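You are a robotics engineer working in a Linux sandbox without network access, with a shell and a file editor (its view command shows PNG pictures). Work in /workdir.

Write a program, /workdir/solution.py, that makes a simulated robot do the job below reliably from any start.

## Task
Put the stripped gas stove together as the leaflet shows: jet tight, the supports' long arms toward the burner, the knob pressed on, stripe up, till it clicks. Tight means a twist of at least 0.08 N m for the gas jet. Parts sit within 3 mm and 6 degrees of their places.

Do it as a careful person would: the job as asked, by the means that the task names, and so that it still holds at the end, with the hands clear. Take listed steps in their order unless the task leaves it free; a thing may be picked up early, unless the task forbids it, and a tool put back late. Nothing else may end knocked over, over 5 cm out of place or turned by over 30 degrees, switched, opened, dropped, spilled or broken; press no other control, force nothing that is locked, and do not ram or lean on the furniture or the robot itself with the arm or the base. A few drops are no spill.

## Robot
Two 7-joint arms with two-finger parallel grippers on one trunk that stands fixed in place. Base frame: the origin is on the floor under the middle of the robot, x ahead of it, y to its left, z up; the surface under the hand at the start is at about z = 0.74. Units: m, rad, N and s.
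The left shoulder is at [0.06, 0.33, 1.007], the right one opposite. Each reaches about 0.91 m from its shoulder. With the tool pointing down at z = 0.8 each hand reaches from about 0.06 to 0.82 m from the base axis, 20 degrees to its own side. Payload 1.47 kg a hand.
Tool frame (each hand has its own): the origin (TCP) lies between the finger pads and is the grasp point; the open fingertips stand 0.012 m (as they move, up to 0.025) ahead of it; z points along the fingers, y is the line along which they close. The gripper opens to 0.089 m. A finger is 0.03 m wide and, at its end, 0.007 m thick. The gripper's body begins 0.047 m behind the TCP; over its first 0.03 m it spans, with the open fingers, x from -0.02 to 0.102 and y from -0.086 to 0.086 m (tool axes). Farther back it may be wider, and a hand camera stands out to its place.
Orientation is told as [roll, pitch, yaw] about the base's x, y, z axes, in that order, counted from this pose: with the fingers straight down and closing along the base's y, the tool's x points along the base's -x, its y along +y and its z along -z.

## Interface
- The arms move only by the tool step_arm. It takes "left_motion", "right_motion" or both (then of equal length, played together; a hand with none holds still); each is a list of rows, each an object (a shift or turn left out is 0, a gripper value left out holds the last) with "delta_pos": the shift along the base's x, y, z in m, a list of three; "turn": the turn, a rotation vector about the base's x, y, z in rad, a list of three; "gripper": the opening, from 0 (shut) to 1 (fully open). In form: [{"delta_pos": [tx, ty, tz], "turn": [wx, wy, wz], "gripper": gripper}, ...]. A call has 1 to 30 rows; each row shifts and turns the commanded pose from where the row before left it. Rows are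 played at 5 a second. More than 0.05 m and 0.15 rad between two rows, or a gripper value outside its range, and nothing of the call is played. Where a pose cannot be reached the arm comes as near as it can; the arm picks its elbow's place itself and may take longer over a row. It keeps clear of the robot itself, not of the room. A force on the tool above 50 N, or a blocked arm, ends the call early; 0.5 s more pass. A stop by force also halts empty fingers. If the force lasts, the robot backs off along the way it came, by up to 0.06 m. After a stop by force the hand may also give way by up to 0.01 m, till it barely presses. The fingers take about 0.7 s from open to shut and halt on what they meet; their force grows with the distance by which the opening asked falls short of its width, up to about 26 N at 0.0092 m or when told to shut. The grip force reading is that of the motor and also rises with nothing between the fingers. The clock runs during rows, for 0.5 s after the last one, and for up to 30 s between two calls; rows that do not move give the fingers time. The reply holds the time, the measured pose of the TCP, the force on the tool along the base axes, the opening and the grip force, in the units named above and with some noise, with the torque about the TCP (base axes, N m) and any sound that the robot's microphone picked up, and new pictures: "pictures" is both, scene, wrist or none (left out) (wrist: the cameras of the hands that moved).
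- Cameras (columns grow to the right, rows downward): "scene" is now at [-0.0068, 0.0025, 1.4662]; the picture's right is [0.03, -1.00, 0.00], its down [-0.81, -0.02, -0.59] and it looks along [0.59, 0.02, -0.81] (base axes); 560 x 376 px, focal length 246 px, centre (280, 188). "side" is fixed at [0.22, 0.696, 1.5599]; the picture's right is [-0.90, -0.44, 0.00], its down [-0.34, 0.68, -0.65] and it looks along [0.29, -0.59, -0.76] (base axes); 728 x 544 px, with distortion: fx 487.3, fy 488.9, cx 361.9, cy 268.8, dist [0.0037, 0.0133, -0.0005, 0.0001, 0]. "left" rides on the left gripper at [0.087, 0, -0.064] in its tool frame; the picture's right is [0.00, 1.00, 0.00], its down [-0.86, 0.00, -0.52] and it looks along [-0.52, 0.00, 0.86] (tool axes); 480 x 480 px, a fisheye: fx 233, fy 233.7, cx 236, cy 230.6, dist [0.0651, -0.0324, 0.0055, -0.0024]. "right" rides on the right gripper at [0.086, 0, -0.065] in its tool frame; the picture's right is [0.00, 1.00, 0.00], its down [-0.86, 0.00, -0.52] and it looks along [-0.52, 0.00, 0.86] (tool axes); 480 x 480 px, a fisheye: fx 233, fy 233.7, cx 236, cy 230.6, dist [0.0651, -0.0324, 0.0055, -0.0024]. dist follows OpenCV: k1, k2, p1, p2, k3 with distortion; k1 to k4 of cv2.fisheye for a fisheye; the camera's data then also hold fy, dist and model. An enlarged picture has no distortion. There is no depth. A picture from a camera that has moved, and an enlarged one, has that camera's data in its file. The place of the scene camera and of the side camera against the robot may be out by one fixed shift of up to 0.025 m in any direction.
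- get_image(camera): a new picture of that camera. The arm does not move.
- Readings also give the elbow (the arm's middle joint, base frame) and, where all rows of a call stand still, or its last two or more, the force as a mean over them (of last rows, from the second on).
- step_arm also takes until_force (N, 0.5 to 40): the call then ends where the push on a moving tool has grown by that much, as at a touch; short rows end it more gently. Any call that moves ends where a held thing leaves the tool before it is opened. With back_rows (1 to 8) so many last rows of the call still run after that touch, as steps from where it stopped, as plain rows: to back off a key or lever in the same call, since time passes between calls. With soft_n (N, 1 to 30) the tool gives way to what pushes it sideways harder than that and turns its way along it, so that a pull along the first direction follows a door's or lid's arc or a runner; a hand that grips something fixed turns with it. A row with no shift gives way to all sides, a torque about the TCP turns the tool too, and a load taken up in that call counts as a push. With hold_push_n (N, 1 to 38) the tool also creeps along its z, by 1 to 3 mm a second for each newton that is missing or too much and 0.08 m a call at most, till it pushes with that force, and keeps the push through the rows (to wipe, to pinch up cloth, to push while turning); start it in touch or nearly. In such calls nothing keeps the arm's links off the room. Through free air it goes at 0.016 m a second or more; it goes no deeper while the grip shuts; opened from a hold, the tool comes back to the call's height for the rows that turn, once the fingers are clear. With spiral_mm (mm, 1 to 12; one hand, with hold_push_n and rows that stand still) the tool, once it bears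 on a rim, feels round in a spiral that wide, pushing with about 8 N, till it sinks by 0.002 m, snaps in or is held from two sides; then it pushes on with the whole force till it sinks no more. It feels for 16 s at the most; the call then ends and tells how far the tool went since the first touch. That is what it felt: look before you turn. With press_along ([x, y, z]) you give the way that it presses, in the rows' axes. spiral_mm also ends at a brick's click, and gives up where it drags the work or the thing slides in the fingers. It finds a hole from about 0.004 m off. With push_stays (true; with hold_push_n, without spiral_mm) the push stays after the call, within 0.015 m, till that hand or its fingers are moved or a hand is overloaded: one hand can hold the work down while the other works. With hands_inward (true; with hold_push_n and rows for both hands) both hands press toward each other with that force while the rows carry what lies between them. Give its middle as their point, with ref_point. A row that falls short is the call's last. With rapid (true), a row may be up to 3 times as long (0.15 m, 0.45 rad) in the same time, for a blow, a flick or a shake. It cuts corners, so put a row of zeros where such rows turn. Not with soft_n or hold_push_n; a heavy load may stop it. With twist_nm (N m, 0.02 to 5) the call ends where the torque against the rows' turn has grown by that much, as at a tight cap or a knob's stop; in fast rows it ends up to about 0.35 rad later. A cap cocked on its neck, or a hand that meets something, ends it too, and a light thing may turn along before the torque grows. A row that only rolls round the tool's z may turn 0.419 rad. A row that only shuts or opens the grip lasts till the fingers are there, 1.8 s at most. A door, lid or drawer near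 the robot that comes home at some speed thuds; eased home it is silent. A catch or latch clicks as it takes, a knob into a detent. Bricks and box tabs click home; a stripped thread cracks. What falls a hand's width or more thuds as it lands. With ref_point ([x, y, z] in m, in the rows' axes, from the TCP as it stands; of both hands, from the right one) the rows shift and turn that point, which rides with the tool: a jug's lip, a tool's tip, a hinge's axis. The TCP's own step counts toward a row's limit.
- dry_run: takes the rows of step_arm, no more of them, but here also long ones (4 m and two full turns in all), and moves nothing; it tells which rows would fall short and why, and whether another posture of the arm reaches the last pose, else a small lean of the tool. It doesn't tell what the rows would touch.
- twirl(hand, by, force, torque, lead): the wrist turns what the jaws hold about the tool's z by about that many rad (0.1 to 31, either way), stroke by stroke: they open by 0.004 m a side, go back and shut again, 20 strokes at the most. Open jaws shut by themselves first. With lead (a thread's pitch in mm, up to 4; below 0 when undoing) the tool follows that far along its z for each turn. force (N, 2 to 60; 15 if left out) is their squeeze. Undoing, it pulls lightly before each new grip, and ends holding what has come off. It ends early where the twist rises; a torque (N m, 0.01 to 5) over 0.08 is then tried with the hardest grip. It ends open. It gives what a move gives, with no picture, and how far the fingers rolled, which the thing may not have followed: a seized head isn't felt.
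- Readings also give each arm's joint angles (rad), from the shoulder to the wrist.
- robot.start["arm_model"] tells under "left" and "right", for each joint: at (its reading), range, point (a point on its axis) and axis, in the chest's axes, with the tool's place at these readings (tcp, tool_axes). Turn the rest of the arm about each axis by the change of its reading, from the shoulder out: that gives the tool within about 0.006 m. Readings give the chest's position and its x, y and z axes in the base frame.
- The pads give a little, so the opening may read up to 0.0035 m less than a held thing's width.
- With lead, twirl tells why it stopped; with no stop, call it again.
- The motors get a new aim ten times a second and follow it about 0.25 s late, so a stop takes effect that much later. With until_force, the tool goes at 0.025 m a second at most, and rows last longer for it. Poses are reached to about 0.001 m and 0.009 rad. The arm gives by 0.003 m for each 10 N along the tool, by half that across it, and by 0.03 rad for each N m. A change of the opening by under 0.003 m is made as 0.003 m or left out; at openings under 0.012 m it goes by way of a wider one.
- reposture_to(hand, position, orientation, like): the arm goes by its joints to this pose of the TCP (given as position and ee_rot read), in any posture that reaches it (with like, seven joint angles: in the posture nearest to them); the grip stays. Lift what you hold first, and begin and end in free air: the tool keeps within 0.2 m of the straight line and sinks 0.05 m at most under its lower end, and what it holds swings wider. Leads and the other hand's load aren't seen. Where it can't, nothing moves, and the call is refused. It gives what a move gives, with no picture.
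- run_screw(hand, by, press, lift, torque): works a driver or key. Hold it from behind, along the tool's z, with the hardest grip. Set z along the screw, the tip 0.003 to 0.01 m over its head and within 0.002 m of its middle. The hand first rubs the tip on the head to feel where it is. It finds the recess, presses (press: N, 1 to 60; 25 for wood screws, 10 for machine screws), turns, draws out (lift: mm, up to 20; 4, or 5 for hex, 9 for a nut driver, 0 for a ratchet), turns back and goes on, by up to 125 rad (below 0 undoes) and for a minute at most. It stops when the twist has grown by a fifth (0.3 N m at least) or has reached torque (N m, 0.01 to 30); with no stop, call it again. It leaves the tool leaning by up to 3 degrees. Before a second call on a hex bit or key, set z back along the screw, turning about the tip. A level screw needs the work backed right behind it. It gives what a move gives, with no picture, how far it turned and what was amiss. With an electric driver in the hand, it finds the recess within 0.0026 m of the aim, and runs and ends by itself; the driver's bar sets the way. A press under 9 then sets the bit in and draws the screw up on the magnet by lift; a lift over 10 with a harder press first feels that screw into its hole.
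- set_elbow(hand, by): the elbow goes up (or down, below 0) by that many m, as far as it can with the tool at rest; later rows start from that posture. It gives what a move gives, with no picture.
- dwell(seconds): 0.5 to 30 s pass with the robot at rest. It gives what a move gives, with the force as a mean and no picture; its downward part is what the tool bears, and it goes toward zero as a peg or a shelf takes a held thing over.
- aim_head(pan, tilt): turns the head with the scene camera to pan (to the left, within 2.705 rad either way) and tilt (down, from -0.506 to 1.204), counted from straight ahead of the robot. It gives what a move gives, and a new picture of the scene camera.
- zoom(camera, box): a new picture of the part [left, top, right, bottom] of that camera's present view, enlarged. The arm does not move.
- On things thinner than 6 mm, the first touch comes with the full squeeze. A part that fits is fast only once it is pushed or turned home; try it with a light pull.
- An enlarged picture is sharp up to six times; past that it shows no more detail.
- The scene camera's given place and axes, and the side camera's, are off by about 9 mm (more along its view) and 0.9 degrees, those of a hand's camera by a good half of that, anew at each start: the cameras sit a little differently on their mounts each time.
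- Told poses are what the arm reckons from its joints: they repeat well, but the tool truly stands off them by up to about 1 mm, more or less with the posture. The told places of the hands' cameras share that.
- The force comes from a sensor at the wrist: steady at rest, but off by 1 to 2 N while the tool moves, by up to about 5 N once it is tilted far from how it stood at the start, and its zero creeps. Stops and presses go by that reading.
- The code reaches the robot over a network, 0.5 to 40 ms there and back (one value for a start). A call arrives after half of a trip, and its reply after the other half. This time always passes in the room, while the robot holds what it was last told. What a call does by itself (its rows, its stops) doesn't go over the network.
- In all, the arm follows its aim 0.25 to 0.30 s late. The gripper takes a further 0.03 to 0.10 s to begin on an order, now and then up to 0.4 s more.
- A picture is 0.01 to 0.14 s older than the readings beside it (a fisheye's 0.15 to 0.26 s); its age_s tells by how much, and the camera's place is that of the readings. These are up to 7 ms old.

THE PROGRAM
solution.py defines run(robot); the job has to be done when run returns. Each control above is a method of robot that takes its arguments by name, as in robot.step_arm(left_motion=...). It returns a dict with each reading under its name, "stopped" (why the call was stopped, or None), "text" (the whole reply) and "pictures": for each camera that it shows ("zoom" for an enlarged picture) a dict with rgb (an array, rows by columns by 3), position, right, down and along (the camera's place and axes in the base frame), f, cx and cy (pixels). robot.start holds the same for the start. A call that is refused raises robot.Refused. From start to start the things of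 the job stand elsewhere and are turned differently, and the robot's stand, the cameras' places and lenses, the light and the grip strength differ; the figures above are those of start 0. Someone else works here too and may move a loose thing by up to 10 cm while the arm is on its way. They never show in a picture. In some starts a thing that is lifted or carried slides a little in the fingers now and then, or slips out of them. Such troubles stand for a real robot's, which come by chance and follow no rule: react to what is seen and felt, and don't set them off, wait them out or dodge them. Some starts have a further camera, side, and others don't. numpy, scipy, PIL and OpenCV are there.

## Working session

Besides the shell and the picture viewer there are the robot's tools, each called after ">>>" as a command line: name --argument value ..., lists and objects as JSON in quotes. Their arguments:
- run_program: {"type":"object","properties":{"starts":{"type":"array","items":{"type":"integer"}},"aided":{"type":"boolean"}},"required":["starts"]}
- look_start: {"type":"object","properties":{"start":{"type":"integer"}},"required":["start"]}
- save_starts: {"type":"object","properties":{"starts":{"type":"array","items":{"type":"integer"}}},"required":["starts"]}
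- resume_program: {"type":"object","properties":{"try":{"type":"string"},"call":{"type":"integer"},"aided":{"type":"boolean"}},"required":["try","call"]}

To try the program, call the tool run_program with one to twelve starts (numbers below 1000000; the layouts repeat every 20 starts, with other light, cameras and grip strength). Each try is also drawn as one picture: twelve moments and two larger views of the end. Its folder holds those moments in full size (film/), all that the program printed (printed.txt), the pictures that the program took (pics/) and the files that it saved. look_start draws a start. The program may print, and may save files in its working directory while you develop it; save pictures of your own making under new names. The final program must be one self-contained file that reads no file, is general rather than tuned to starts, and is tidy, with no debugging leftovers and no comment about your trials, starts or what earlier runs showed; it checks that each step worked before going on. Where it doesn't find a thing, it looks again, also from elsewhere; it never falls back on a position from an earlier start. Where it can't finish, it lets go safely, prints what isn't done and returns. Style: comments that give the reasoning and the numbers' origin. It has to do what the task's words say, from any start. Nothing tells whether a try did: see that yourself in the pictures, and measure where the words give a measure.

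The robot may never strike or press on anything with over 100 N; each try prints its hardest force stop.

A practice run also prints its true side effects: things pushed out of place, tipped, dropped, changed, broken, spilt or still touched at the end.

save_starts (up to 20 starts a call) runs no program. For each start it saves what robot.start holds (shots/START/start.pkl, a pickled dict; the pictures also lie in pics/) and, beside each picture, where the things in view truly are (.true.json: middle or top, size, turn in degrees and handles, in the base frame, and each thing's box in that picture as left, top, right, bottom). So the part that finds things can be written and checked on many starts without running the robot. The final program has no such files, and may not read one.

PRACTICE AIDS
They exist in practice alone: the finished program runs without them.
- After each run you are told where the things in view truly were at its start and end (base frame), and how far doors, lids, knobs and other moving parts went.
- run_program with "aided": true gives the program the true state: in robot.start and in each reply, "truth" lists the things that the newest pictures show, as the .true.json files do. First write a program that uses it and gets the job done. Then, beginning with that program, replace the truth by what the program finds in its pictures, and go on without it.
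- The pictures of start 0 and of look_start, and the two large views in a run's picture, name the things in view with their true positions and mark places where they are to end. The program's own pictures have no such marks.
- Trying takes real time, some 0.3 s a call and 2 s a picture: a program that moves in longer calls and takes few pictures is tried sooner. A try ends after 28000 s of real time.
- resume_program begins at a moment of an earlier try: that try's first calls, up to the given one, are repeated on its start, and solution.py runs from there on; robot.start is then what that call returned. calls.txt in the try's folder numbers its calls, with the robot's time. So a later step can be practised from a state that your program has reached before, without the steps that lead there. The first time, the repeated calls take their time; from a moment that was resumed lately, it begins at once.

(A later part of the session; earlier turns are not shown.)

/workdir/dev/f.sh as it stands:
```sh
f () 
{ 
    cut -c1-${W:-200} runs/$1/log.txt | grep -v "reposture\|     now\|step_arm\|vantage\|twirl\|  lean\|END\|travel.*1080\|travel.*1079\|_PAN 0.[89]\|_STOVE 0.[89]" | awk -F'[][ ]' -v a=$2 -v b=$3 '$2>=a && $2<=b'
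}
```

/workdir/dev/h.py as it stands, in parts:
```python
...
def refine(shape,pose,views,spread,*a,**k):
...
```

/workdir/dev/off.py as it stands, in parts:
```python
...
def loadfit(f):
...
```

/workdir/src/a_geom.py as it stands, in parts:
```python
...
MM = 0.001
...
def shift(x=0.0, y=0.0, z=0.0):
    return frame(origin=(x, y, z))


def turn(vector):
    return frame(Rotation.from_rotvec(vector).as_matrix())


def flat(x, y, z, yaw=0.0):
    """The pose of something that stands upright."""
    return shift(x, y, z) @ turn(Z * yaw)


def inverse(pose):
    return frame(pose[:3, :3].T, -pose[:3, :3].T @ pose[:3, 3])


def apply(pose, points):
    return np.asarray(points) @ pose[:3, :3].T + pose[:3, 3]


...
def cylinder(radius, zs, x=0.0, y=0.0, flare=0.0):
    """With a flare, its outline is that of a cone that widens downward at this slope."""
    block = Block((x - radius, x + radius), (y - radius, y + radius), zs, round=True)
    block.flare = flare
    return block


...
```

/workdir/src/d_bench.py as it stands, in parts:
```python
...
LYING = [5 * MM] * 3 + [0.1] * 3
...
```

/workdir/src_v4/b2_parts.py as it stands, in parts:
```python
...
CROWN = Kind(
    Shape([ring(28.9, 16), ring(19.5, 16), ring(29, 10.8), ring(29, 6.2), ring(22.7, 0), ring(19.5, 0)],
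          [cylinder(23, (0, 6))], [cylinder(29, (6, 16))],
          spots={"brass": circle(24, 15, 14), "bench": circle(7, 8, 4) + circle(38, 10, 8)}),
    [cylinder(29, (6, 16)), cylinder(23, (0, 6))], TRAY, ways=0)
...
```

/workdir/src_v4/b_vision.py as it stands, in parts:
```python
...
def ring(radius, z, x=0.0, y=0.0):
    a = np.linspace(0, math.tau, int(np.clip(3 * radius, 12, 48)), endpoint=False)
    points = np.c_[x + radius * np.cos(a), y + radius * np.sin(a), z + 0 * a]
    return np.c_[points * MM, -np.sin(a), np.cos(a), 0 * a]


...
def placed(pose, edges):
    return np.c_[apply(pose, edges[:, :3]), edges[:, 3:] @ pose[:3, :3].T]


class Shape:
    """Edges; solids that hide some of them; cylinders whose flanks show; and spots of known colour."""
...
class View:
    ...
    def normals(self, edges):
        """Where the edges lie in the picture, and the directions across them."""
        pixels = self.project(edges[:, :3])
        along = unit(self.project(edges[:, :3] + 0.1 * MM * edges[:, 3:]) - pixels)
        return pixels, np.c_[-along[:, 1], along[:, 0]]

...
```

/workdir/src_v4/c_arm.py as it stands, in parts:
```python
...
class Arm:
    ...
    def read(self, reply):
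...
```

```bash
cd /workdir && . dev/f.sh && W=260 f 031_start4016 298 662 | grep -v "^\[.*scores"; grep "     now.*\(cap\|support\|rack\|knob\)" runs/031_start4016/log.txt | sed -n 1,14p | cut -c1-160; W=220 f 031_start2004 815 845
```

```text
[298 475] DROP cap (513.9 -93.4 833.1 | -0.2 -0.0 12.5)
[300 478] !!! TROUBLE Lost('the cap slipped from the fingers') [('left', array([514.7, -92.4, 861.3]), 0.0), ('right', array([ 300.2, -450.3, 1079.8]), 0.0888)]
[302 480]   grip 12.0 -> 11.9 F [ 0.5  0.2 -0.6]
[330 512]  examine 045_CAP 1.02 (554.4 -149.8 755.9 | 161.5 -74.3 12.3) 10s [([0.556, -0.15, 0.748], 180)]
[330 512] found cap (554.4 -149.8 755.9 | 161.5 -74.3 12.3) 0.8840376237381059
[330 512] ===== cap
[330 512]   relay ('right', 59.00000000000001, np.float64(6.9), '(0.0 0.0 -5.7 | 0.0 -0.0 30.0)', 'meet', '(520.0 -126.9 930.0 | -80.9 46.7 46.7)', 59.00000000000001, np.float64(0.9))
[338 544] travel left [537.7 210.8 881.3] q [ 0.23  0.18  0.01  2.09 -0.01  0.88 -1.03] err 0.6
[339 544]  fit 046_CROWN 0.71 (536.9 210.6 815.1 | 0.0 -0.0 -45.6) d [ 0.14  0.04 -0.09] T [0.537, 0.211, 0.823] y-130.0 t0 z0.815
[340 546]   grip 67.0 -> 66.7 F [ 0.4  0.2 -0.1]
[348 561] travel right [ 599.7 -132.6  835.6] q [ 0.4   0.45 -0.01  1.85 -0.17  0.77  1.9 ] err 0.5
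[352 564] travel right [ 545.7 -143.7  831.2] q [ 0.42  0.3  -0.01  2.09 -0.19  0.69  1.94] err 0.7
[353 564]  lying match 0.66 (556.0 -150.5 756.3 | -162.5 77.0 0.0) from (554.4 -149.8 755.9 | 161.5 -74.3 12.3)
[353 564]  fit 047_CAP 0.69 (556.0 -150.5 756.3 | -163.1 75.8 -0.2) d [ 0.01 -0.01  0.03] T [0.556, -0.15, 0.748] y43.0 t180 z0.74
[355 568]   press False (6, 0.004) short [0.29 0.53 0.05] F [ 0.8  0.  -0.2] M [0.   0.13 0.01]
[356 571]   press True (3,) short [0.08 0.2  1.95] F [0.2 0.1 0.7] M [-0.03  0.11  0.  ]
[359 574]   grip 49.0 -> 58.9 F [0.3 0.2 1.7]
[361 577]   press False (15, 0.004) short [ 0.14 -0.39  0.45] F [ 0.6 -0.2 -1. ] M [0.01 0.11 0.  ]
[361 577] !!! TROUBLE Lost('the right hand has no free way') [('left', array([ 299.7,  500. , 1080.2]), 0.0119), ('right', array([ 556.2, -150.9,  791.6]), 0.0589)]
[365 585]   grip 60.9 -> 60.8 F [ 0.4  0.3 -0.2]
[397 626]  examine 049_CAP 1.19 (560.1 -145.3 755.4 | 40.2 170.4 1.2) 10s [([0.562, -0.146, 0.748], 180)]
[397 626] found cap (560.1 -145.3 755.4 | 40.2 170.4 1.2) 0.8840376237381059
[397 626] ===== cap
[397 626]   relay ('right', 59.00000000000001, np.float64(5.9), '(0.0 0.0 -5.5 | 0.0 -0.0 60.0)', 'meet', '(520.0 -126.9 930.0 | -87.8 23.5 23.5)', 59.00000000000001, np.float64(0.9))
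[405 658] travel left [537.9 211.7 880.3] q [ 0.23  0.18  0.02  2.09 -0.    0.88 -1.03] err 0.7
[406 658]  fit 050_CROWN 0.71 (537.2 210.6 815.3 | 0.0 -0.0 -45.9) d [-0.09 -0.1  -0.03] T [0.537, 0.211, 0.823] y-130.0 t0 z0.815
[407 659]   grip 67.0 -> 66.7 F [ 0.7  0.1 -0.1]
[415 674] travel right [ 498.4 -147.7  825.6] q [ 0.14  0.19  0.27  2.28 -0.15  0.6  -1.11] err 0.6
[419 677] travel right [ 553.7 -145.4  830.4] q [ 0.14  0.33  0.24  2.07 -0.19  0.68 -1.12] err 0.6
[420 677]  lying match 0.43 (561.4 -145.1 755.7 | 39.4 174.7 -4.8) from (560.1 -145.3 755.4 | 40.2 170.4 1.2)
[420 677]  fit 051_CAP 0.45 (561.5 -145.1 755.6 | 39.3 174.7 -5.3) d [ 0.1  -0.06 -0.12] T [0.562, -0.146, 0.748] y44.0 t180 z0.74
[420 677] !!! TROUBLE Lost("the cap isn't where it was") [('left', array([ 299.6,  499.9, 1080.1]), 0.0119), ('right', array([ 553.7, -145.4,  830.4]), 0.0667)]
[423 681]   grip 78.7 -> 78.8 F [ 0.4  0.2 -0.2]
[454 719]  examine 053_CAP 0.90 (560.5 -145.4 737.8 | 0.1 0.5 -155.2) 9s [([0.562, -0.146, 0.748], 180)]
[454 719] found cap (560.5 -145.4 737.8 | 0.1 0.5 -155.2) 0.8840376237381059
[454 719] ===== cap
[462 744] travel left [537.  210.7 880.8] q [ 0.21  0.17  0.03  2.09 -0.01  0.88 -1.03] err 0.5
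[463 744]  fit 054_CROWN 0.74 (537.0 210.4 815.3 | 0.0 -0.0 -46.1) d [-0.07 -0.17 -0.05] T [0.537, 0.211, 0.823] y-130.0 t0 z0.815
[464 746]   grip 71.0 -> 70.7 F [-0.2  0.  -0.6]
[467 751] travel left [ 506.1 -155.8  835.2] q [ 0.73  0.8   0.15  1.26 -0.13  1.09 -0.51] err 0.5
[471 754] travel left [ 560.5 -145.5  834.8] q [ 0.69  0.95  0.14  1.   -0.13  1.2  -0.58] err 0.7
[472 754]  lying match 0.83 (561.7 -145.6 736.6 | 0.1 0.1 -156.2) from (560.5 -145.4 737.8 | 0.1 0.5 -155.2)
[472 754]  fit 055_CAP 0.81 (561.7 -145.6 736.6 | 0.1 0.1 -157.1) d [-0.01 -0.02  0.03] T [0.562, -0.146, 0.748] y44.0 t180 z0.74
[474 758]   press False (6, 0.004) short [ 1.24 -0.26 -0.09] F [-0.1  0.2 -0.7] M [-0.03 -0.02  0.  ]
[476 760]   grip 49.0 -> 58.9 F [-0.1  0.2 -0.5]
[478 763]   press False (15, 0.004) short [-0.73  0.17  0.11] F [-0.1 -0.3 -1.8] M [ 0.04 -0.02 -0.01]
[478 763] !!! TROUBLE Lost('the left hand has no free way') [('left', array([ 561.5, -145.6,  794.3]), 0.0589), ('right', array([ 300.1, -449.9, 1080. ]), 0.0788)]
[481 770]   press False (8, 0.002) short [-0.23 -0.13  0.51] F [-0.1  0.2 -1.6] M [-0.01 -0.02 -0.01]
[483 773] travel left [ 562.3 -146.7  795.9] q [ 0.68  1.    0.15  1.03 -0.14  1.12 -0.6 ] err 1.8
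[485 781]   press True (4,) short [ 0.47 -0.31 14.  ] F [-0.1 -0.2 -0.4] M [ 0.   -0.03  0.  ]
[486 783]   grip 71.0 -> 70.7 F [ 0.   0.  -0.7]
[489 786]   grip 82.7 -> 82.9 F [ 0.   0.  -0.8]
[516 818]  examine 057_CAP 1.25 (560.5 -145.8 755.8 | 28.0 173.4 -3.0) 10s [([0.562, -0.146, 0.748], 180)]
[516 818] found cap (560.5 -145.8 755.8 | 28.0 173.4 -3.0) 0.8840376237381059
[516 818] ===== cap
[516 818]   relay ('right', 59.00000000000001, np.float64(5.6), '(-0.0 -0.0 -5.2 | -0.0 -0.0 -120.0)', 'meet', '(520.0 -126.9 930.0 | -29.6 -110.4 -110.4)', 59.00000000000001, np.float64(0.9))
[524 850] travel left [538.  210.2 880.8] q [ 0.23  0.18  0.01  2.08 -0.01  0.88 -1.03] err 0.5
[525 850]  fit 058_CROWN 0.70 (537.1 210.4 815.3 | 0.0 -0.0 -46.4) d [ 0.   -0.02 -0.01] T [0.537, 0.211, 0.823] y-130.0 t0 z0.815
[526 851]   grip 67.0 -> 66.7 F [0.5 0.1 0.2]
[534 867] travel right [ 609.1 -131.5  834.3] q [ 0.37  0.49 -0.01  1.78 -0.09  0.82  1.79] err 0.5
[538 870] travel right [ 554.8 -142.1  830.4] q [ 0.39  0.34 -0.01  2.03 -0.1   0.73  1.82] err 0.7
[539 870]  lying match 0.70 (562.1 -146.2 755.7 | -30.7 -177.3 -0.5) from (560.5 -145.8 755.8 | 28.0 173.4 -3.0)
[539 870]  fit 059_CAP 0.71 (562.1 -146.2 755.8 | -28.6 -177.5 -0.4) d [ 0.01 -0.    0.02] T [0.562, -0.146, 0.748] y44.0 t180 z0.74
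[541 874]   press False (6, 0.004) short [ 0.5  -0.36  0.39] F [0.4 0.2 0.4] M [-0.04  0.07  0.01]
[542 877]   press True (3,) short [ 0.5  -0.31  2.89] F [0.6 0.3 0.3] M [-0.06  0.09  0.01]
[545 879]   grip 49.0 -> 58.9 F [0.4 0.3 0.3]
[547 882]   press False (15, 0.004) short [ 0.6  -0.24 -0.25] F [ 0.7  0.2 -0.8] M [-0.06  0.12  0.01]
[547 882] !!! TROUBLE Lost('the right hand has no free way') [('left', array([ 300.2,  500. , 1080.2]), 0.0829), ('right', array([ 563. , -146.6,  791.2]), 0.0589)]
[550 889]   press False (8, 0.002) short [-0.1   0.26  0.05] F [ 0.8  0.4 -0.8] M [-0.05  0.12  0.01]
[553 893] travel right [ 449.1 -119.9  793.5] q [ 0.44  0.21  0.05  2.35 -0.01  0.58  1.89] err 1.0
[555 901]   press True (4,) short [ 0.65  0.25 13.28] F [ 0.8  0.4 -0.1] M [-0.1   0.16  0.01]
[556 902]   grip 67.0 -> 66.7 F [0.8 0.4 0. ]
[589 944]  examine 061_CAP 1.35 (448.9 -119.0 755.1 | -102.1 144.9 -6.3) 9s [([0.45, -0.119, 0.748], 180)]
[589 944] found cap (448.9 -119.0 755.1 | -102.1 144.9 -6.3) 0.8840376237381059
[589 944] ===== cap
[589 944]   relay ('right', 59.00000000000001, np.float64(5.5), '(-0.0 -0.0 -3.3 | -0.0 -0.0 -90.0)', 'meet', '(380.0 -126.9 930.0 | -52.4 90.7 90.7)', 59.00000000000001, np.float64(0.9))
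[597 975] travel left [537.4 210.8 880.7] q [ 0.23  0.18  0.02  2.08 -0.01  0.89 -1.03] err 0.3
[598 975]  fit 062_CROWN 0.70 (537.1 210.3 815.4 | 0.0 -0.0 -46.1) d [ 0.21 -0.15 -0.02] T [0.537, 0.211, 0.823] y-130.0 t0 z0.815
[599 976]   grip 67.0 -> 66.7 F [0.5 0.7 0.3]
[607 990] travel right [ 424.3 -168.7  828.3] q [ 0.41 -0.03  0.03  2.54 -0.11  0.57  0.87] err 0.4
[611 993] travel right [ 443.1 -116.4  828.1] q [ 0.46  0.09  0.07  2.39 -0.13  0.61  0.98] err 0.3
[612 993]  lying match 0.63 (449.8 -119.6 756.0 | -103.7 147.1 0.7) from (448.9 -119.0 755.1 | -102.1 144.9 -6.3)
[612 993]  fit 063_CAP 0.63 (449.8 -119.6 756.0 | -103.6 147.1 0.7) d [ 0.   -0.01  0.02] T [0.45, -0.119, 0.748] y44.0 t180 z0.74
[614 997]   press False (6, 0.004) short [ 0.14 -0.78 -0.09] F [ 0.4  0.4 -0.2] M [-0.08  0.08  0.01]
[615 1000]   press True (3,) short [ 0.67 -0.24  4.41] F [0.3 0.2 0.7] M [-0.11  0.08 -0.01]
[618 1002]   grip 49.0 -> 58.3 F [ 0.8 -0.5  2.4]
[620 1006]   press False (15, 0.004) short [-0.38 -0.1   0.4 ] F [ 0.3  0.4 -1.2] M [-0.07  0.06  0.  ]
[623 1013] travel right [ 379.8 -130.1  930.3] q [-0.08  0.15 -0.08  2.61  1.43  1.64 -0.67] err 0.4
[624 1014]   grip 71.0 -> 70.7 F [ 0.   0.3 -0.9]
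[629 1025] travel left [332.  -27.3 959.2] q [ 0.22 -0.04  0.21  2.71  1.95  1.38  0.95] err 0.5
[633 1028] travel left [379.3 -26.7 930.9] q [0.18 0.18 0.18 2.55 1.88 1.4  0.9 ] err 0.6
[634 1028]  lying match 0.90 (379.7 -124.9 930.1 | -52.1 90.8 90.4) from (379.2 -124.5 930.7 | -52.0 90.4 90.8)
[634 1028]  fit 064_CAP 0.89 (379.7 -124.9 930.1 | -52.0 90.9 90.5) d [ 0. -0.  0.] T [0.38, -0.117, 0.93] y0.0 t90 z0.89
[636 1033]   press False (6, 0.004) short [ 0.88  0.33 -0.07] F [-0.2 -0.5 -0.6] M [-0.1  -0.03  0.05]
[638 1034]   grip 49.0 -> 58.3 F [-0.8  0.  -0.3]
[640 1036]   grip 67.0 -> 67.5 F [ 0.3  0.7 -0.2]
[649 1057] travel left [536.7 210.3 881.6] q [ 0.17  0.17  0.08  2.09 -0.02  0.88 -1.07] err 0.5
[652 1066]   press True (4,) short [0.91 0.07 4.93] F [-0.1  0.2 -0.5] M [-0.03 -0.07 -0.01]
[652 1066]   seated cap (0.6 0.8 -0.1 | 0.1 -0.1 -30.1)
[653 1066]   grip 71.0 -> 71.6 F [ 0.   0.2 -0.9]
[657 1070] travel left [537.3 210.5 923.1] q [ 0.17  0.12  0.08  2.03 -0.02  0.99 -1.07] err 0.3
[661 1073] travel left [483.8 197.6 923.2] q [ 0.19 -0.03  0.11  2.21  0.    0.96 -1.03] err 0.3
[662 1073]  fit 065_CAP 0.73 (537.7 210.6 824.7 | 0.0 -0.0 -77.7) d [ 0.14  0.39 -0.73] T [0.538, 0.211, 0.833] y129.0 t0 z0.825
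[662 1073]  fit 066_CAP 0.75 (537.8 210.7 824.6 | 0.2 -0.2 -76.5) d [ 0.06  0.09 -0.13] T [0.538, 0.211, 0.833] y129.0 t0 z0.825
[662 1073]   result cap (0.2 0.7 -0.7 | 0.0 -0.0 -31.6)
[662 1073] ===== support
[307 482]      now burner cap[0.556, -0.15, 0.748] y43.0 t180 z[0.74, 0.757]
[307 482]      now pan support[0.55, -0.208, 0.775] y-97.0 t0 z[0.748, 0.803]
[307 482]      now pan support[0.59, -0.212, 0.775] y-97.0 t0 z[0.748, 0.803]
[307 482]      now pan support[0.63, -0.217, 0.775] y-97.0 t0 z[0.748, 0.803]
[307 482]      now pan support[0.669, -0.222, 0.775] y-97.0 t0 z[0.748, 0.803]
[307 482]      now gas knob[0.382, -0.038, 0.768] y-124.0 t90 z[0.749, 0.788]
[307 482]      now knob rest[0.387, -0.041, 0.746] y-124.0 t0 z[0.74, 0.753]
[307 482]      now support rack[0.609, -0.222, 0.751] y-97.0 t0 z[0.74, 0.762]
[369 586]      now burner cap[0.562, -0.146, 0.748] y44.0 t180 z[0.74, 0.757]
[369 586]      now pan support[0.553, -0.185, 0.771] y-96.0 t41 z[0.725, 0.818]
[369 586]      now pan support[0.59, -0.212, 0.775] y-97.0 t0 z[0.748, 0.803]
[369 586]      now pan support[0.63, -0.217, 0.775] y-97.0 t0 z[0.748, 0.803]
[369 586]      now pan support[0.669, -0.222, 0.775] y-97.0 t0 z[0.748, 0.803]
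[369 586]      now gas knob[0.382, -0.038, 0.768] y-124.0 t90 z[0.749, 0.788]
[816 1260] travel right [638.2  45.8 907.7] q [ 0.5   0.51  0.07  1.72  0.31  0.43 -0.56] err 0.4
[820 1265] travel right [596.2  81.6 909.1] q [ 0.61  0.46  0.03  1.8   0.26  0.38 -0.44] err 0.8
[821 1265]  fit 110_SUPPORT 0.87 (672.0 74.1 794.7 | -0.1 0.1 -40.6) d [ 0.15 -0.15 -0.13] T [0.666, 0.079, 0.823] y-40.0 t0 z0.796
[821 1265]  fit 111_SUPPORT 0.86 (671.6 75.1 794.6 | 1.0 1.1 -40.5) d [-0.37  0.99 -0.11] T [0.666, 0.079, 0.823] y-40.0 t0 z0.796
[821 1265]   result support (0.3 0.8 -0.1 | 0.0 0.0 -0.0)
[821 1265] ===== cover
[824 1270] travel right [529.8 120.6 927.8] q [ 0.7   0.68  0.1   1.19 -0.07  1.28 -0.85] err 0.7
[827 1272]   grip 27.7 -> 27.5 F [ 0.1 -0.6 -0.2]
[830 1278] travel right [ 600.1 -143.1  847. ] q [ 0.56  0.48 -0.26  1.77  0.15  0.91  0.23] err 0.5
[835 1281] travel right [600.7 -88.  847. ] q [ 0.61  0.54 -0.23  1.67  0.15  0.95  0.33] err 0.3
[837 1281]  fit 113_COVER 0.85 (601.5 -87.8 740.0 | 0.0 0.0 89.7) d [0.31 0.06 0.27] T [0.602, -0.088, 0.753] y-90.0 t0 z0.74
[839 1285]   press False (6, 0.004) short [-0.07 -0.15 -0.21] F [ 0.3 -0.6  0.1] M [0.09 0.07 0.02]
[842 1286]  fit 114_COVER 0.20 (601.5 -88.0 740.0 | 0.0 0.0 90.7) d [ 0.01 -0.11 -0.08] T [0.537, -0.09, 0.753] y-90.0 t0 z0.74
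[842 1286] !!! TROUBLE Lost('the cover has moved') [('left', array([ 300.2,  500. , 1079.7]), 0.018), ('right', array([601.4, -87.9, 777.3]), 0.0275)]
[845 1289]   grip 39.5 -> 39.6 F [ 0.5 -0.7  0. ]
```

```bash
cd /workdir && cat dev/mont.py | head -20; cd runs/031_start4016 && python3 ../../dev/mont.py /workdir/view/m.png 4 0.8 0 o_047_CAP_0.jpg o_047_CAP_1.jpg o_051_CAP_0.jpg o_051_CAP_1.jpg o_055_CAP_0.jpg o_055_CAP_1.jpg o_066_CAP_0.jpg o_066_CAP_1.jpg; python3 -c "
import cv2;print(cv2.imread('/workdir/view/m.png').shape)"
```

```text
import sys,cv2,numpy as np,os
# usage: mont.py out cols scale rot files...
out,cols,sc,rot=sys.argv[1],int(sys.argv[2]),float(sys.argv[3]),int(sys.argv[4])
fs=sys.argv[5:]
ims=[]
for f in fs:
    i=cv2.imread(f)
    if rot: i=np.ascontiguousarray(i[::-1,::-1])
    if sc!=1: i=cv2.resize(i,None,fx=sc,fy=sc,interpolation=cv2.INTER_AREA if sc<1 else cv2.INTER_CUBIC)
    cv2.putText(i,os.path.basename(f)[:-4],(4,14),0,0.5,(0,0,255),1)
    ims.append(i)
h=max(i.shape[0] for i in ims); w=max(i.shape[1] for i in ims)
ims=[cv2.copyMakeBorder(i,0,h-i.shape[0],0,w-i.shape[1],0) for i in ims]
while len(ims)%cols: ims.append(ims[0]*0)
cv2.imwrite(out,np.vstack([np.hstack(ims[r:r+cols]) for r in range(0,len(ims),cols)]))
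(768, 1536, 3)
```

View /workdir/view/m.png

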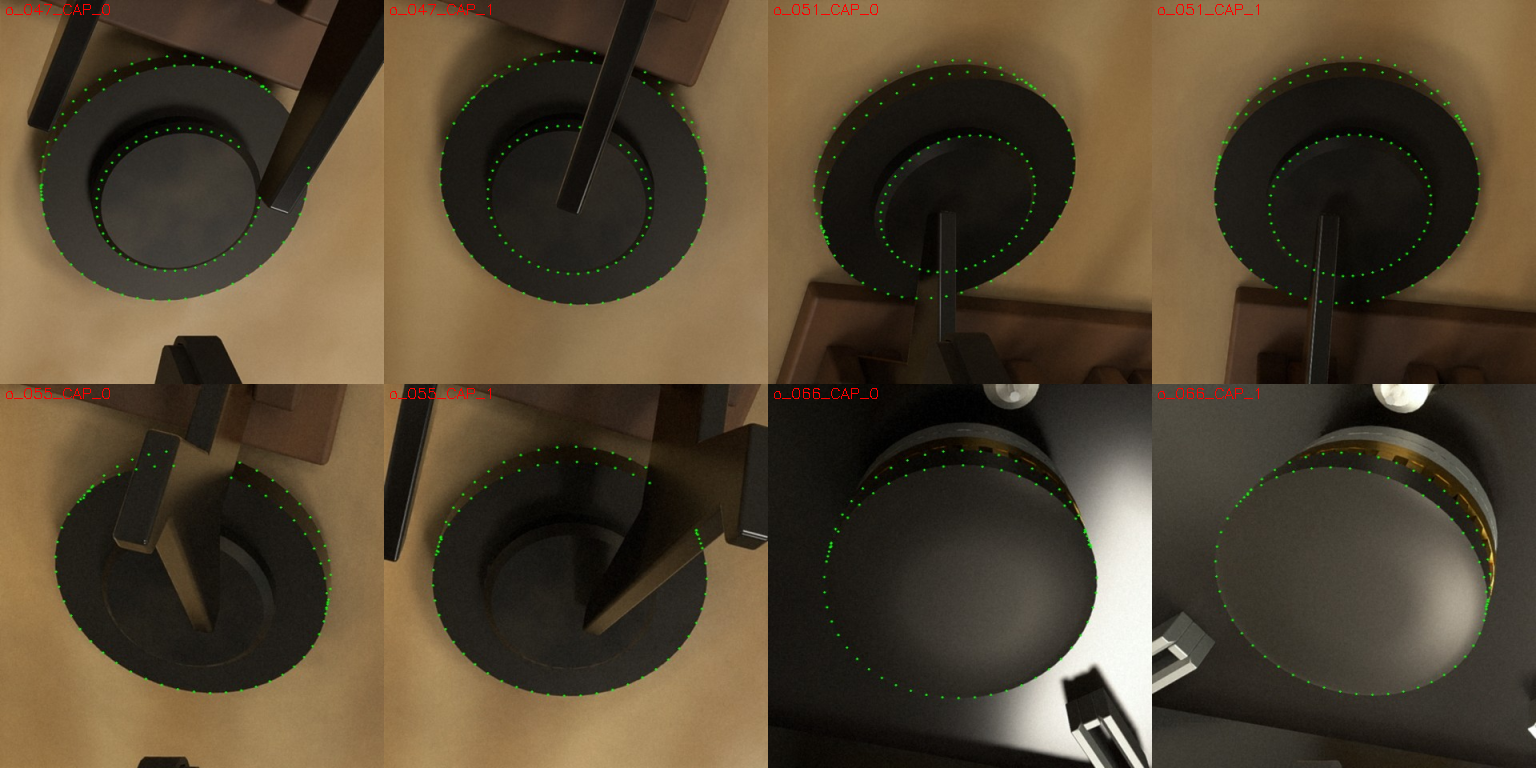

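```bash
cd /workdir && cat dev/t34.py | head -30; ls runs/*/f_*_CAP.pkl | wc -l; ls runs/*/x_*_CAP.pkl | wc -l;  ls runs/*/f_*_CROWN.pkl | wc -l
```

```text
"offline: polishing lying fits"
exec(open('/workdir/dev/t22.py').read().split('def one')[0])
def polish(shape,pose,views,reach,rounds=2):
    best=refine(shape,pose,views,LYING,reach)
    for _ in range(rounds):
        pose=best[0]; pivot=frame(origin=apply(pose,shape.middle))
        jolts=[shift(*(s*2.5*MM*a)) for a in (X,Y,Z) for s in(-1,1)]+[turn(s*a*3*MM/shape.radius) for a in (X,Y,Z) for s in(-1,1)]
        new=max([refine(shape,pivot@j@inverse(pivot)@pose,views,LYING,reach) for j in jolts],key=lambda e:e[1])
        if new[1]<best[1]+0.01: break
        best=new
    return best
def one(f):
    d=loadfit(f)
    if not np.allclose(d['spread'],LYING) or not d['truth'] or len(d['views'])<2: return
    k=globals()[d['kind']]; V=d['views']; reach=d['a'][0]
    def err(p,sh):
        m=apply(p,k.shape.middle); u=min(d['truth'],key=lambda u:np.linalg.norm(u['centre']-m)); ax=-p[:3,1] if k is KNOB else p[:3,2]
        return '%.2f %s t%.0f/%s'%(sh,((m-u['centre'])*1e3).round(),math.degrees(angle_between(ax,Z)),u['tilt'])+(' n%.0f'%math.degrees(math.acos(abs(p[2,1]))) if k is SUPPORT else '')
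    t0=time.time(); b=polish(k.shape,d['pose'],V,reach)
    print(f[5:].replace('_start',':')[:-4],err(*refine(k.shape,d['pose'],V,LYING,reach)),'|',err(*b),'%.1fs'%(time.time()-t0),flush=True)
if __name__=='__main__':
    fs=[f for a in sys.argv[1:] for f in sorted(glob.glob(a))]
    with multiprocessing.get_context('fork').Pool(2) as P: P.map(one,fs,1)
195
17
237
```

```bash
cd /workdir && head -22 dev/t22.py; cat > dev/t36.py <<'E'
"offline: the cap's spigot"
exec(open('/workdir/dev/t22.py').read().split('def one')[0])
import matplotlib
E
python3 -c "import matplotlib" ; for f in runs/*/x_*_CAP.pkl runs/*/x_*_CROWN.pkl; do echo -n "${f:5} "; done
```

```text
"offline: recognise on saved examinations"
import sys
exec(open('/workdir/dev/off.py').read())
for f in('c_arm','d_bench'): exec(open('/workdir/src/%s.py'%f).read())
def mkblocks(L):
    bl=[]
    for bp,h,co in L:
        b=Block((0,1),(0,1),(0,1)); b.pose,b.half,b.corner=bp,h,co; bl.append(b)
    return bl
def fix(bl):
    return bl
    out=[]
    for b in bl:
        h=np.round(b.half*1e3,1).tolist()
        if h==[167.5,131,12]: b.half=b.half-[0,0,0.002]; b.pose=moved(b.pose,-Z*0.002)
        if h==[35,78,4]: out+=[x.at(moved(b.pose,-Z*0.004)) for x in RACK.blocks]
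        elif h!=[22,70,11]: out.append(b)
    return out
def one(f):
    d=loadfit(f)
    for v in d['views']: v.cover=fix(v.cover)
    pass; k=globals()[d['kind']]; t=Thing('t',k); t.pose=d['pose']; t0=time.time()
025_start200/x_028_CAP.pkl 028_start2011/x_060_CAP.pkl 028_start2011/x_061_CAP.pkl 028_start2011/x_062_CAP.pkl 029_start5009/x_042_CAP.pkl 030_start2004/x_059_CAP.pkl 030_start2004/x_060_CAP.pkl 030_start4017/x_061_CAP.pkl 030_start4017/x_062_CAP.pkl 030_start4017/x_063_CAP.pkl 031_start2004/x_062_CAP.pkl 031_start2004/x_063_CAP.pkl 031_start4016/x_045_CAP.pkl 031_start4016/x_049_CAP.pkl 031_start4016/x_053_CAP.pkl 031_start4016/x_057_CAP.pkl 031_start4016/x_061_CAP.pkl 025_start200/x_034_CROWN.pkl 026_start211/x_015_CROWN.pkl 026_start211/x_016_CROWN.pkl 026_start211/x_017_CROWN.pkl 026_start211/x_018_CROWN.pkl 026_start211/x_019_CROWN.pkl 026_start211/x_020_CROWN.pkl 026_start211/x_021_CROWN.pkl 026_start211/x_022_CROWN.pkl 026_start211/x_023_CROWN.pkl 026_start211/x_024_CROWN.pkl 026_start211/x_025_CROWN.pkl 026_start211/x_026_CROWN.pkl 026_start211/x_027_CROWN.pkl 026_start211/x_028_CROWN.pkl 026_start211/x_029_CROWN.pkl 026_start211/x_030_CROWN.pkl 026_start211/x_031_CROWN.pkl 026_start211/x_032_CROWN.pkl 026_start211/x_033_CROWN.pkl 026_start211/x_034_CROWN.pkl 026_start211/x_035_CROWN.pkl 026_start211/x_036_CROWN.pkl 026_start211/x_037_CROWN.pkl 026_start211/x_038_CROWN.pkl 026_start211/x_039_CROWN.pkl 026_start211/x_040_CROWN.pkl 026_start211/x_041_CROWN.pkl 026_start211/x_042_CROWN.pkl 026_start211/x_043_CROWN.pkl 026_start211/x_044_CROWN.pkl 026_start211/x_045_CROWN.pkl 026_start211/x_046_CROWN.pkl 026_start211/x_047_CROWN.pkl 026_start211/x_048_CROWN.pkl 026_start211/x_049_CROWN.pkl 026_start211/x_050_CROWN.pkl 026_start211/x_051_CROWN.pkl 026_start211/x_052_CROWN.pkl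 026_start211/x_053_CROWN.pkl 026_start211/x_054_CROWN.pkl 026_start211/x_055_CROWN.pkl 026_start211/x_056_CROWN.pkl 026_start211/x_057_CROWN.pkl 026_start211/x_058_CROWN.pkl 026_start211/x_059_CROWN.pkl 026_start211/x_060_CROWN.pkl 026_start211/x_061_CROWN.pkl 026_start211/x_062_CROWN.pkl 026_start211/x_063_CROWN.pkl 026_start211/x_064_CROWN.pkl 026_start211/x_065_CROWN.pkl 026_start211/x_066_CROWN.pkl 026_start211/x_067_CROWN.pkl 026_start211/x_068_CROWN.pkl 026_start211/x_069_CROWN.pkl 026_start211/x_070_CROWN.pkl 026_start211/x_071_CROWN.pkl 026_start211/x_072_CROWN.pkl 026_start211/x_073_CROWN.pkl 026_start211/x_074_CROWN.pkl 028_start2011/x_047_CROWN.pkl 028_start2011/x_051_CROWN.pkl 030_start2004/x_049_CROWN.pkl 030_start2004/x_050_CROWN.pkl 031_start126/x_039_CROWN.pkl 031_start126/x_040_CROWN.pkl 031_start2004/x_050_CROWN.pkl 031_start2004/x_051_CROWN.pkl 031_start2004/x_052_CROWN.pkl 031_start2004/x_053_CROWN.pkl Traceback (most recent call last):
  File "<string>", line 1, in <module>
    import matplotlib
ModuleNotFoundError: No module named 'matplotlib'
```

```bash
cd /workdir && cat dev/off.py; cat > dev/t36.py <<'E'
"offline: the cap's spigot: edge support over (r,z) for upside-down caps"
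exec(open('/workdir/dev/t22.py').read().split('def one')[0])
DISC=Shape([ring(29.5,13.8),ring(29.5,5.8)],[],[cylinder(29.5,(5.8,13.8))])
rs=np.arange(14,31.1,0.25); zs=np.arange(-2,16,0.25); acc=np.zeros((len(zs),len(rs)))
for f in ['047','059','063','064']:
    d=loadfit('runs/031_start4016/f_%s_CAP.pkl'%f)
    p,sh=refine(DISC,d['pose'],d['views'],LYING); print(f,sh,p[:3,3]*1e3,len(d['views']))
    for i,z in enumerate(zs):
        for j,r in enumerate(rs):
            for v in d['views']:
                e=placed(p,ring(r,z)); px,ac=v.normals(e); px=px.astype(np.float32)
                gx,gy=(cv2.remap(g,px[None,:,0],px[None,:,1],cv2.INTER_LINEAR)[0] for g in v.gradient)
                s=np.linalg.norm(gx*ac[:,:1]+gy*ac[:,1:],axis=1)
                acc[i,j]+=np.minimum(1,s/(2*v.faint)).mean()/8
for i in range(0,len(zs),2): print('%5.1f'%zs[i],''.join(' .:-=+*#%@'[int(np.clip((a-0.25)*14,0,9))] for a in acc[i]))
print('     ',''.join('%-4d'%r for r in rs[::4]))
E
OMP_NUM_THREADS=1 python3 dev/t36.py
```

```text
"offline: load saved pictures with the program's own classes"
import json,glob,pickle,os,time
for _f in ('a_geom','b_vision','b1_colour','b2_parts','b3_fallen'): exec(open('/workdir/src/%s.py'%_f).read())
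np.set_printoptions(suppress=True,linewidth=200,precision=2)
def pic(path):
    d=json.load(open(path+'.json')); d['rgb']=cv2.imread(path+'.png')[...,::-1].copy(); d['name']=os.path.basename(path); return d
def pics(pat): return [pic(f[:-4]) for f in sorted(glob.glob(pat+'.png'))]
def toolof(d):
    h=d['hand']; r=d['read']; return frame(Rotation.from_euler('xyz',r[h+'_ee_rot']).as_matrix(),r[h+'_position'])@DOWN
_m={}
def mount(d,h):
    f=d+'/mount_%s.npy'%h
    if not os.path.exists(f):
        P=pics(d+'/fin_%s_*'%h); np.save(f,find_mount(P[:12])[0])
    return np.load(f)
def load(d,pat):
    out=[]
    for p in pics(d+'/'+pat):
        T=toolof(p); v=View(p['rgb'],T@mount(d,p['hand']),p['f'],(p['cx'],p['cy']),[b.at(T) for b in finger_blocks(p['read'][p['hand']+'_opening'])]+[Block((-40,30),(-45,45),(-130,-47)).at(T)])
        v.name=p['name']; v.tool=T; out.append(v)
    return out
def truthof(d):
    T={}
    for t in pickle.load(open(d+'/start.pkl','rb'))['truth']: T.setdefault(t['name'],[]).append(t)
    return T
def overlay(v,items,sc=1):
    im=cv2.resize(v.rgb[...,::-1].copy(),None,fx=sc,fy=sc,interpolation=cv2.INTER_CUBIC)
    for shape,pose in items:
        e=placed(pose,shape.outline(pose,v.eye)); e=e[v.shows(e[:,:3])]
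        for q in v.project(e[:,:3]): cv2.circle(im,tuple(int(round(((a+0.5)*sc-0.5)*16)) for a in q),16,(0,255,0),-1,cv2.LINE_AA,4)
    cv2.putText(im,getattr(v,'name',''),(4,14),0,0.5,(0,0,255),1); return im
def sheet(ims,out='/workdir/view/m.png',cols=4,sc=0.8):
    ims=[cv2.resize(i,(int(480*sc),int(480*sc)),interpolation=cv2.INTER_AREA) for i in ims]
    while len(ims)%cols: ims.append(ims[0]*0)
    cv2.imwrite(out,np.vstack([np.hstack(ims[r:r+cols]) for r in range(0,len(ims),cols)]))
def fitdims(make,par,free,sets,reaches=(1.5,1,0.6,0.35,0.25),spread=(5e-3,5e-3,1e-5,1e-5,1e-5,0.1)):
    "sets: list of [pose, views]; make(par)->Shape; joint fit of dims (mm) and poses"
    from scipy.optimize import least_squares
    par=dict(par); sp=np.array(spread); dof=np.where(sp>1e-4)[0]
    for reach in reaches:
        sh=make(par); obs=[]
        for k,(pose,views) in enumerate(sets):
            for v in views:
                eye=apply(inverse(pose),v.eye); e=np.vstack([sh.edges]+[b.flanks(eye) for b in sh.flanks]); ok=v.shows(apply(pose,e[:,:3]))
                for b in sh.solids+sh.flanks: ok&=~b.hides(eye,e[:,:3],-0.3*MM)
                if ok.sum()<3: continue
                at,ac,f=v.nearest_edges(placed(pose,e[ok]),max(2,reach*MM/v.pixel(pose[:3,3])))
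                obs.append((k,v,eye,np.where(ok)[0][f],at[f],ac[f],ok.sum()))
        def allp(s,eye): return np.vstack([s.edges]+[b.flanks(eye) for b in s.flanks])[:,:3]
        base=[allp(sh,o[2]) for o in obs]; D=[]
        for n in free:
            for eps in (1e-4,-1e-4):
                s2=make({**par,n:par[n]+eps}); d=[allp(s2,o[2]) for o in obs]
                if all(a.shape==b.shape for a,b in zip(d,base)): break
            D.append([((a-b)/eps)[o[3]] for a,b,o in zip(d,base,obs)])
        base=[b[o[3]] for b,o in zip(base,obs)]; D=[np.stack([d[i] for d in D],-1) for i in range(len(obs))]
        nf=len(free)
        def ps(x):
            o=[]
            for k,(pose,_) in enumerate(sets):
                c=np.zeros(6); c[dof]=x[nf+k*len(dof):nf+(k+1)*len(dof)]*MM
                o.append(frame(origin=pose[:3,3]+c[:3])@turn(c[3:])@frame(pose[:3,:3]))
            return o
        def res(x):
            P=ps(x)
            return np.concatenate([((v.project(apply(P[k],b+d@x[:nf]))-at)*ac).sum(1) for (k,v,_,_,at,ac,_),b,d in zip(obs,base,D)]+[x*0.3])
        r=least_squares(res,np.zeros(nf+len(sets)*len(dof)),loss='cauchy',f_scale=max(0.7,reach*2),max_nfev=10)
        for n,x in zip(free,r.x): par[n]+=x
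        for s,p in zip(sets,ps(r.x)): s[0]=p
    e=res(r.x); print('share %.2f med %.2f'%((np.abs(e)<1.5).sum()/sum(o[6] for o in obs),np.median(np.abs(e))),', '.join('%s=%.2f'%(k,par[k]) for k in free))
    return par
def rectify(v,plane,half,c=(0,0),tick=10,gain=1.0):
    "picture of the plane's x (right), y (up), 480 px for 2*half mm"
    t=(np.arange(480)+0.5)/240*half-half; xx,yy=np.meshgrid(t+c[0],-t+c[1])
    u=v.project(apply(plane,np.stack([xx,yy,0*xx],-1)*MM)).astype(np.float32)
    im=cv2.remap(v.rgb[...,::-1].copy(),u[...,0],u[...,1],cv2.INTER_CUBIC)
    im=(255*(im/255.)**(1/gain)).astype(np.uint8)
    for k in range(-400,401,tick):
        x=int((k-c[0]+half)/half*240); y=int((half-k+c[1])/half*240)
        for j in range(-400,401,tick):
            yj=int((half-j+c[1])/half*240)
            if 0<=x<480 and 0<=yj<480: cv2.circle(im,(x,yj),1,(255,255,0),-1)
        if 0<=x<480: cv2.putText(im,str(k),(x-8,475),0,0.35,(255,0,0),1)
        if 0<=y<480: cv2.putText(im,str(k),(1,y+4),0,0.35,(255,0,0),1)
    cv2.putText(im,v.name,(30,14),0,0.5,(0,0,255),1); return im
UP=turn(X*math.pi/2)
def tpose(T,n,i=0,z=None):
    t=T[n][i]; return flat(*t['centre'][:2],t['foot_top_z'][0] if z is None else z,math.radians(t['yaw']))
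def facingv(vs,p,d):
    return sorted(vs,key=lambda v:-unit(v.eye-p[:3,3])@(p[:3,:3]@unit(np.array(d,float))))
def handcover(T,op): return [b.at(T) for b in finger_blocks(op)+[Block((-40,32),(-48,48),(-130,-47))]]
def startview(s,h,axes=None,f=300,size=760):
    st=pickle.load(open(f'/workdir/shots/{s}/start.pkl','rb')); p=st['pictures'][h]
    T=frame(Rotation.from_euler('xyz',st[h+'_ee_rot']).as_matrix(),st[h+'_position'])@DOWN
    cam=frame(np.array([p['right'],p['down'],p['along']]).T,p['position'])
    v=straightened(p,cam,np.array([[0,-1,0],[-1,0,0],[0,0,-1.]]) if axes is None else axes,f,size,handcover(T,OPEN)); v.name='%d %s'%(s,h); return v
NAMES={'stripped gas stove':STOVE,'gas jet':JET,'spark igniter':IGNITER,'drip pan':PAN,'burner cup':CUP,'burner crown':CROWN,'burner cap':CAP,'pan support':SUPPORT,'support rack':RACK,'canister bay cover':COVER,'gas knob':KNOB,'leaflet':LEAFLET}
def truepose(t):
    p=flat(*t['centre'][:2],t['foot_top_z'][0],math.radians(t['yaw'])); n=t['name']
    if n=='stripped gas stove': p=p@shift(-0.021,0.0058)
    if n=='pan support': p=p@shift(0.007)
    if n=='gas knob': p=p@shift(0,0.0135); p[2,3]=t['centre'][2]
    if n=='leaflet': p=p@shift(0,-0.0965)
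    return p
def alltruth(s):
    T={}
    for f in sorted(glob.glob(f'/workdir/shots/{s%20}/pics/*.true.json')):
        d=json.load(open(f)); d=d if isinstance(d,list) else d['things']
        for t in d:
            if t['name'] in NAMES: T[t['name'],tuple(t['centre'])]=t
    return [(t['name'],truepose(t)) for t in T.values()]
NADIR=np.array([[0,-1,0],[-1,0,0],[0,0,-1.]])
def surveyview(d,name,f=260,size=760):
    p=pic(d+'/'+name); T=toolof(p)
    v=straightened(p,T@mount(d,p['hand']),NADIR,f,size,handcover(T,OPEN)); v.name=d[-3:]+name; v.tool=T; return v
def runtruth(d):
    T={}
    for t in pickle.load(open(d+'/allt.pkl','rb'))+pickle.load(open(d+'/start.pkl','rb'))['truth']:
        if t['name'] in NAMES: T[t['name'],tuple(t['centre'])]=t
    return [(t['name'],truepose(t)) for t in T.values()]
def loadfit(f):
    n,pose,p,spread,a,k,vs,tr=pickle.load(open(f,'rb')); views=[]
    for png,cam,fo,c,cov,valid in vs:
        bl=[]
        for bp,h,co in cov:
            b=Block((0,1),(0,1),(0,1)); b.pose,b.half,b.corner=bp,h,co; bl.append(b)
        v=View(cv2.imdecode(png,1),cam,fo,c,bl); v.valid=np.unpackbits(valid)[:v.valid.size].reshape(v.valid.shape).astype(bool); v.name=f.split('/')[-2][-3:]+f.split('/')[-1][1:-4]; views.append(v)
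    return dict(kind=n,start=pose,pose=p,views=views,truth=tr,spread=spread,a=a)
047 0.8382352941176471 [ 556.01 -150.51  756.38] 2
059 0.8970588235294118 [ 562.12 -146.2   755.96] 2
063 0.9078947368421053 [ 449.84 -119.57  756.08] 2
064 0.8879310344827587 [ 379.75 -124.93  930.09] 2
 -2.0      .::-----:.       ..             ..::::...... .     .. ..........
 -1.5       .:-=++-:.       ..             ....::.......  .    ............
 -1.0        .:=**-.       ..               . ............ ... ...........:
 -0.5         .*#*-...    ..                    .......... ..............::
  0.0         .*#*::::......            .         ......................:::
  0.5         :-+=-.:-::::.             .          ...::................:::
  1.0        .:-::-:.:-=-.             .             ..:::.............::::
  1.5        :::...::.=*+:                            ...:::...........::::
  2.0       .:.. ....:=*+-.           .                 ..::::.......::::::
  2.5      ....     .:=+==-..                            ..:::::..:.:::::::
  3.0     ....      .:--==--:.     ...                    ..::-:::::::--:::
  3.5     ...      .::::-==--:.   ....                      .:----:::---::.
  4.0    ...       .:..::-=--::......                        .:--==----::..
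  4.5    ..       ......:-----::::...                         .:-=+++=-:...
  5.0    .       .... .::-::-----::.                           .:-+*#+-:...
  5.5            ...  .::::::-----:..                            :+#%%=....
  6.0           ...   .::::::------:.                             =%%#+-:..
  6.5          ...   ..:..:::-----::.                             :*%**+-::
  7.0          ..    .....::------::..                            :=+**+==-
  7.5         ..     .....::---::::....                          .:--=+++==
  8.0         ..    ......::-::::::...                           .:::--=+++
  8.5              ......:::::::::.. ..                         .....:--=++
  9.0              .. ...::::::::..                             .....:::-=+
  9.5             ... ..::::::::...                            ......:::-==
 10.0              .  .::::::::...                             .......::-==
 10.5                ..::::::::...                            ... ...::--==
 11.0               ..::::::::..                              ..  ...::-===
 11.5               ..:::::::..                                   ...:--===
 12.0              ..:::::::..                                    ..::--===
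 12.5             ..::::::::..                                    ..:-==---
 13.0            ...:::::::...                              .     .:-==----
 13.5           ....::::::....                             .      .-==-----
 14.0           ....:::::.....                             .    ..:-==:----
 14.5           ..::::::.....                            .... ....:-=-:--::
 15.0          ...::::.....                             ..... ...:-----::::
 15.5         ...::::......                            .........::------:::
      14  15  16  17  18  19  20  21  22  23  24  25  26  27  28  29  30  31  
```

```bash
cd /workdir && cat > dev/t36.py <<'E'
"offline: which side of a cap or crown is up"
exec(open('/workdir/dev/t22.py').read().split('def one')[0])
SP={'CAP':(Shape([ring(16.5,0),ring(18.5,1.8)],[cylinder(17.5,(1.5,6))]),9.8,Shape([ring(29.5,13.8),ring(29.5,5.8)],[],[cylinder(29.5,(5.8,13.8))])),
    'CROWN':(Shape([ring(22.7,0),ring(19.5,0)]),11.1,None)}
def one(f):
    d=loadfit(f); sp,zc,disc=SP[d['kind']]; p=d['pose']; V=d['views']
    if not V: return
    if '/x_' in f:
        if not d['truth']: return
        t=d['truth'][0]; 
        if t['tilt'] not in(0,180): return
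        p=flat(*t['centre'])@turn(X*math.radians(t['tilt']))@shift(z=-8.5*MM)
    if disc: 
        p,s0=refine(disc,p,V,LYING,3*MM if '/x_' in f else 1.2*MM)
    else: p,s0=refine(CROWN.shape,p,V,LYING)
    if s0<0.45: return
    q=p@shift(z=zc*MM)@turn(X*math.pi)@shift(z=-zc*MM)
    s=min((p,q),key=lambda a:apply(inverse(a),V[0].eye)[2])
    sh=refine(sp,s,V,[0.3*MM]*3+[0.005]*3,1*MM)[1]
    return f[5:].replace('_start',':')[:-4],round(s0,2),round(sh,2),[t['tilt'] for t in d['truth']],len(V)
if __name__=='__main__':
    import multiprocessing
    fs=[f for a in sys.argv[1:] for f in sorted(glob.glob(a))]
    with multiprocessing.get_context('fork').Pool(2) as P: R=[r for r in P.map(one,fs,1) if r]
    R.sort(key=lambda r:-r[2]); print(len(R))
    for r in R[:32]: print(*r)
    print([r for r in R[32:] if r[3] and r[3]!=[0]])
E
OMP_NUM_THREADS=1 python3 dev/t36.py 'runs/*/[fx]_*_CAP.pkl';
```

```text
190
031:4016/f_047_CAP 0.84 0.92 [180] 2
031:4016/f_059_CAP 0.9 0.91 [180] 2
031:4016/f_063_CAP 0.91 0.82 [180] 2
031:4016/x_057_CAP 0.93 0.65 [180] 3
031:4016/x_061_CAP 0.96 0.65 [180] 3
031:4016/x_045_CAP 0.93 0.64 [180] 3
031:4016/x_053_CAP 0.93 0.62 [180] 3
031:4016/x_049_CAP 0.88 0.61 [180] 3
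031:4016/f_055_CAP 0.79 0.54 [180] 2
031:4016/f_051_CAP 0.91 0.52 [180] 2
028:13/f_007_CAP 0.96 0.16 [0] 1
022:126/f_072_CAP 0.8 0.15 [0] 1
021:122/f_007_CAP 0.86 0.14 [0] 1
031:2004/x_062_CAP 0.75 0.14 [0] 3
029:5009/x_042_CAP 0.97 0.13 [0] 3
012:108/f_052_CAP 0.93 0.12 [0] 1
030:2004/f_063_CAP 0.8 0.12 [0] 2
030:2004/x_059_CAP 0.94 0.12 [0] 3
012:108/f_050_CAP 0.94 0.11 [0] 2
031:2004/x_063_CAP 0.94 0.11 [0] 3
012:108/f_049_CAP 0.96 0.1 [0] 1
031:2004/f_065_CAP 0.78 0.1 [0] 2
028:2011/x_060_CAP 0.94 0.09 [0] 3
029:5008/f_045_CAP 0.93 0.09 [0] 1
027:211/f_051_CAP 0.92 0.08 [0] 2
030:2004/f_064_CAP 0.77 0.08 [0] 2
031:2004/f_066_CAP 0.86 0.08 [0] 2
031:2004/f_067_CAP 0.87 0.08 [0] 2
027:211/f_050_CAP 0.88 0.07 [0] 2
029:5008/f_044_CAP 0.95 0.07 [0] 2
029:5009/f_046_CAP 0.72 0.07 [0] 2
030:4017/x_061_CAP 0.82 0.07 [0] 3
[('022:124/f_061_CAP', np.float64(0.93), 0.0, [1], 1), ('022:125/f_064_CAP', np.float64(0.78), 0.0, [1], 1), ('022:127/f_061_CAP', np.float64(0.88), 0.0, [1], 1), ('022:127/f_062_CAP', np.float64(0.88), 0.0, [1], 1), ('022:141/f_068_CAP', np.float64(0.82), 0.0, [1], 1), ('031:4016/f_064_CAP', np.float64(0.89), 0.0, [90], 2)]
```

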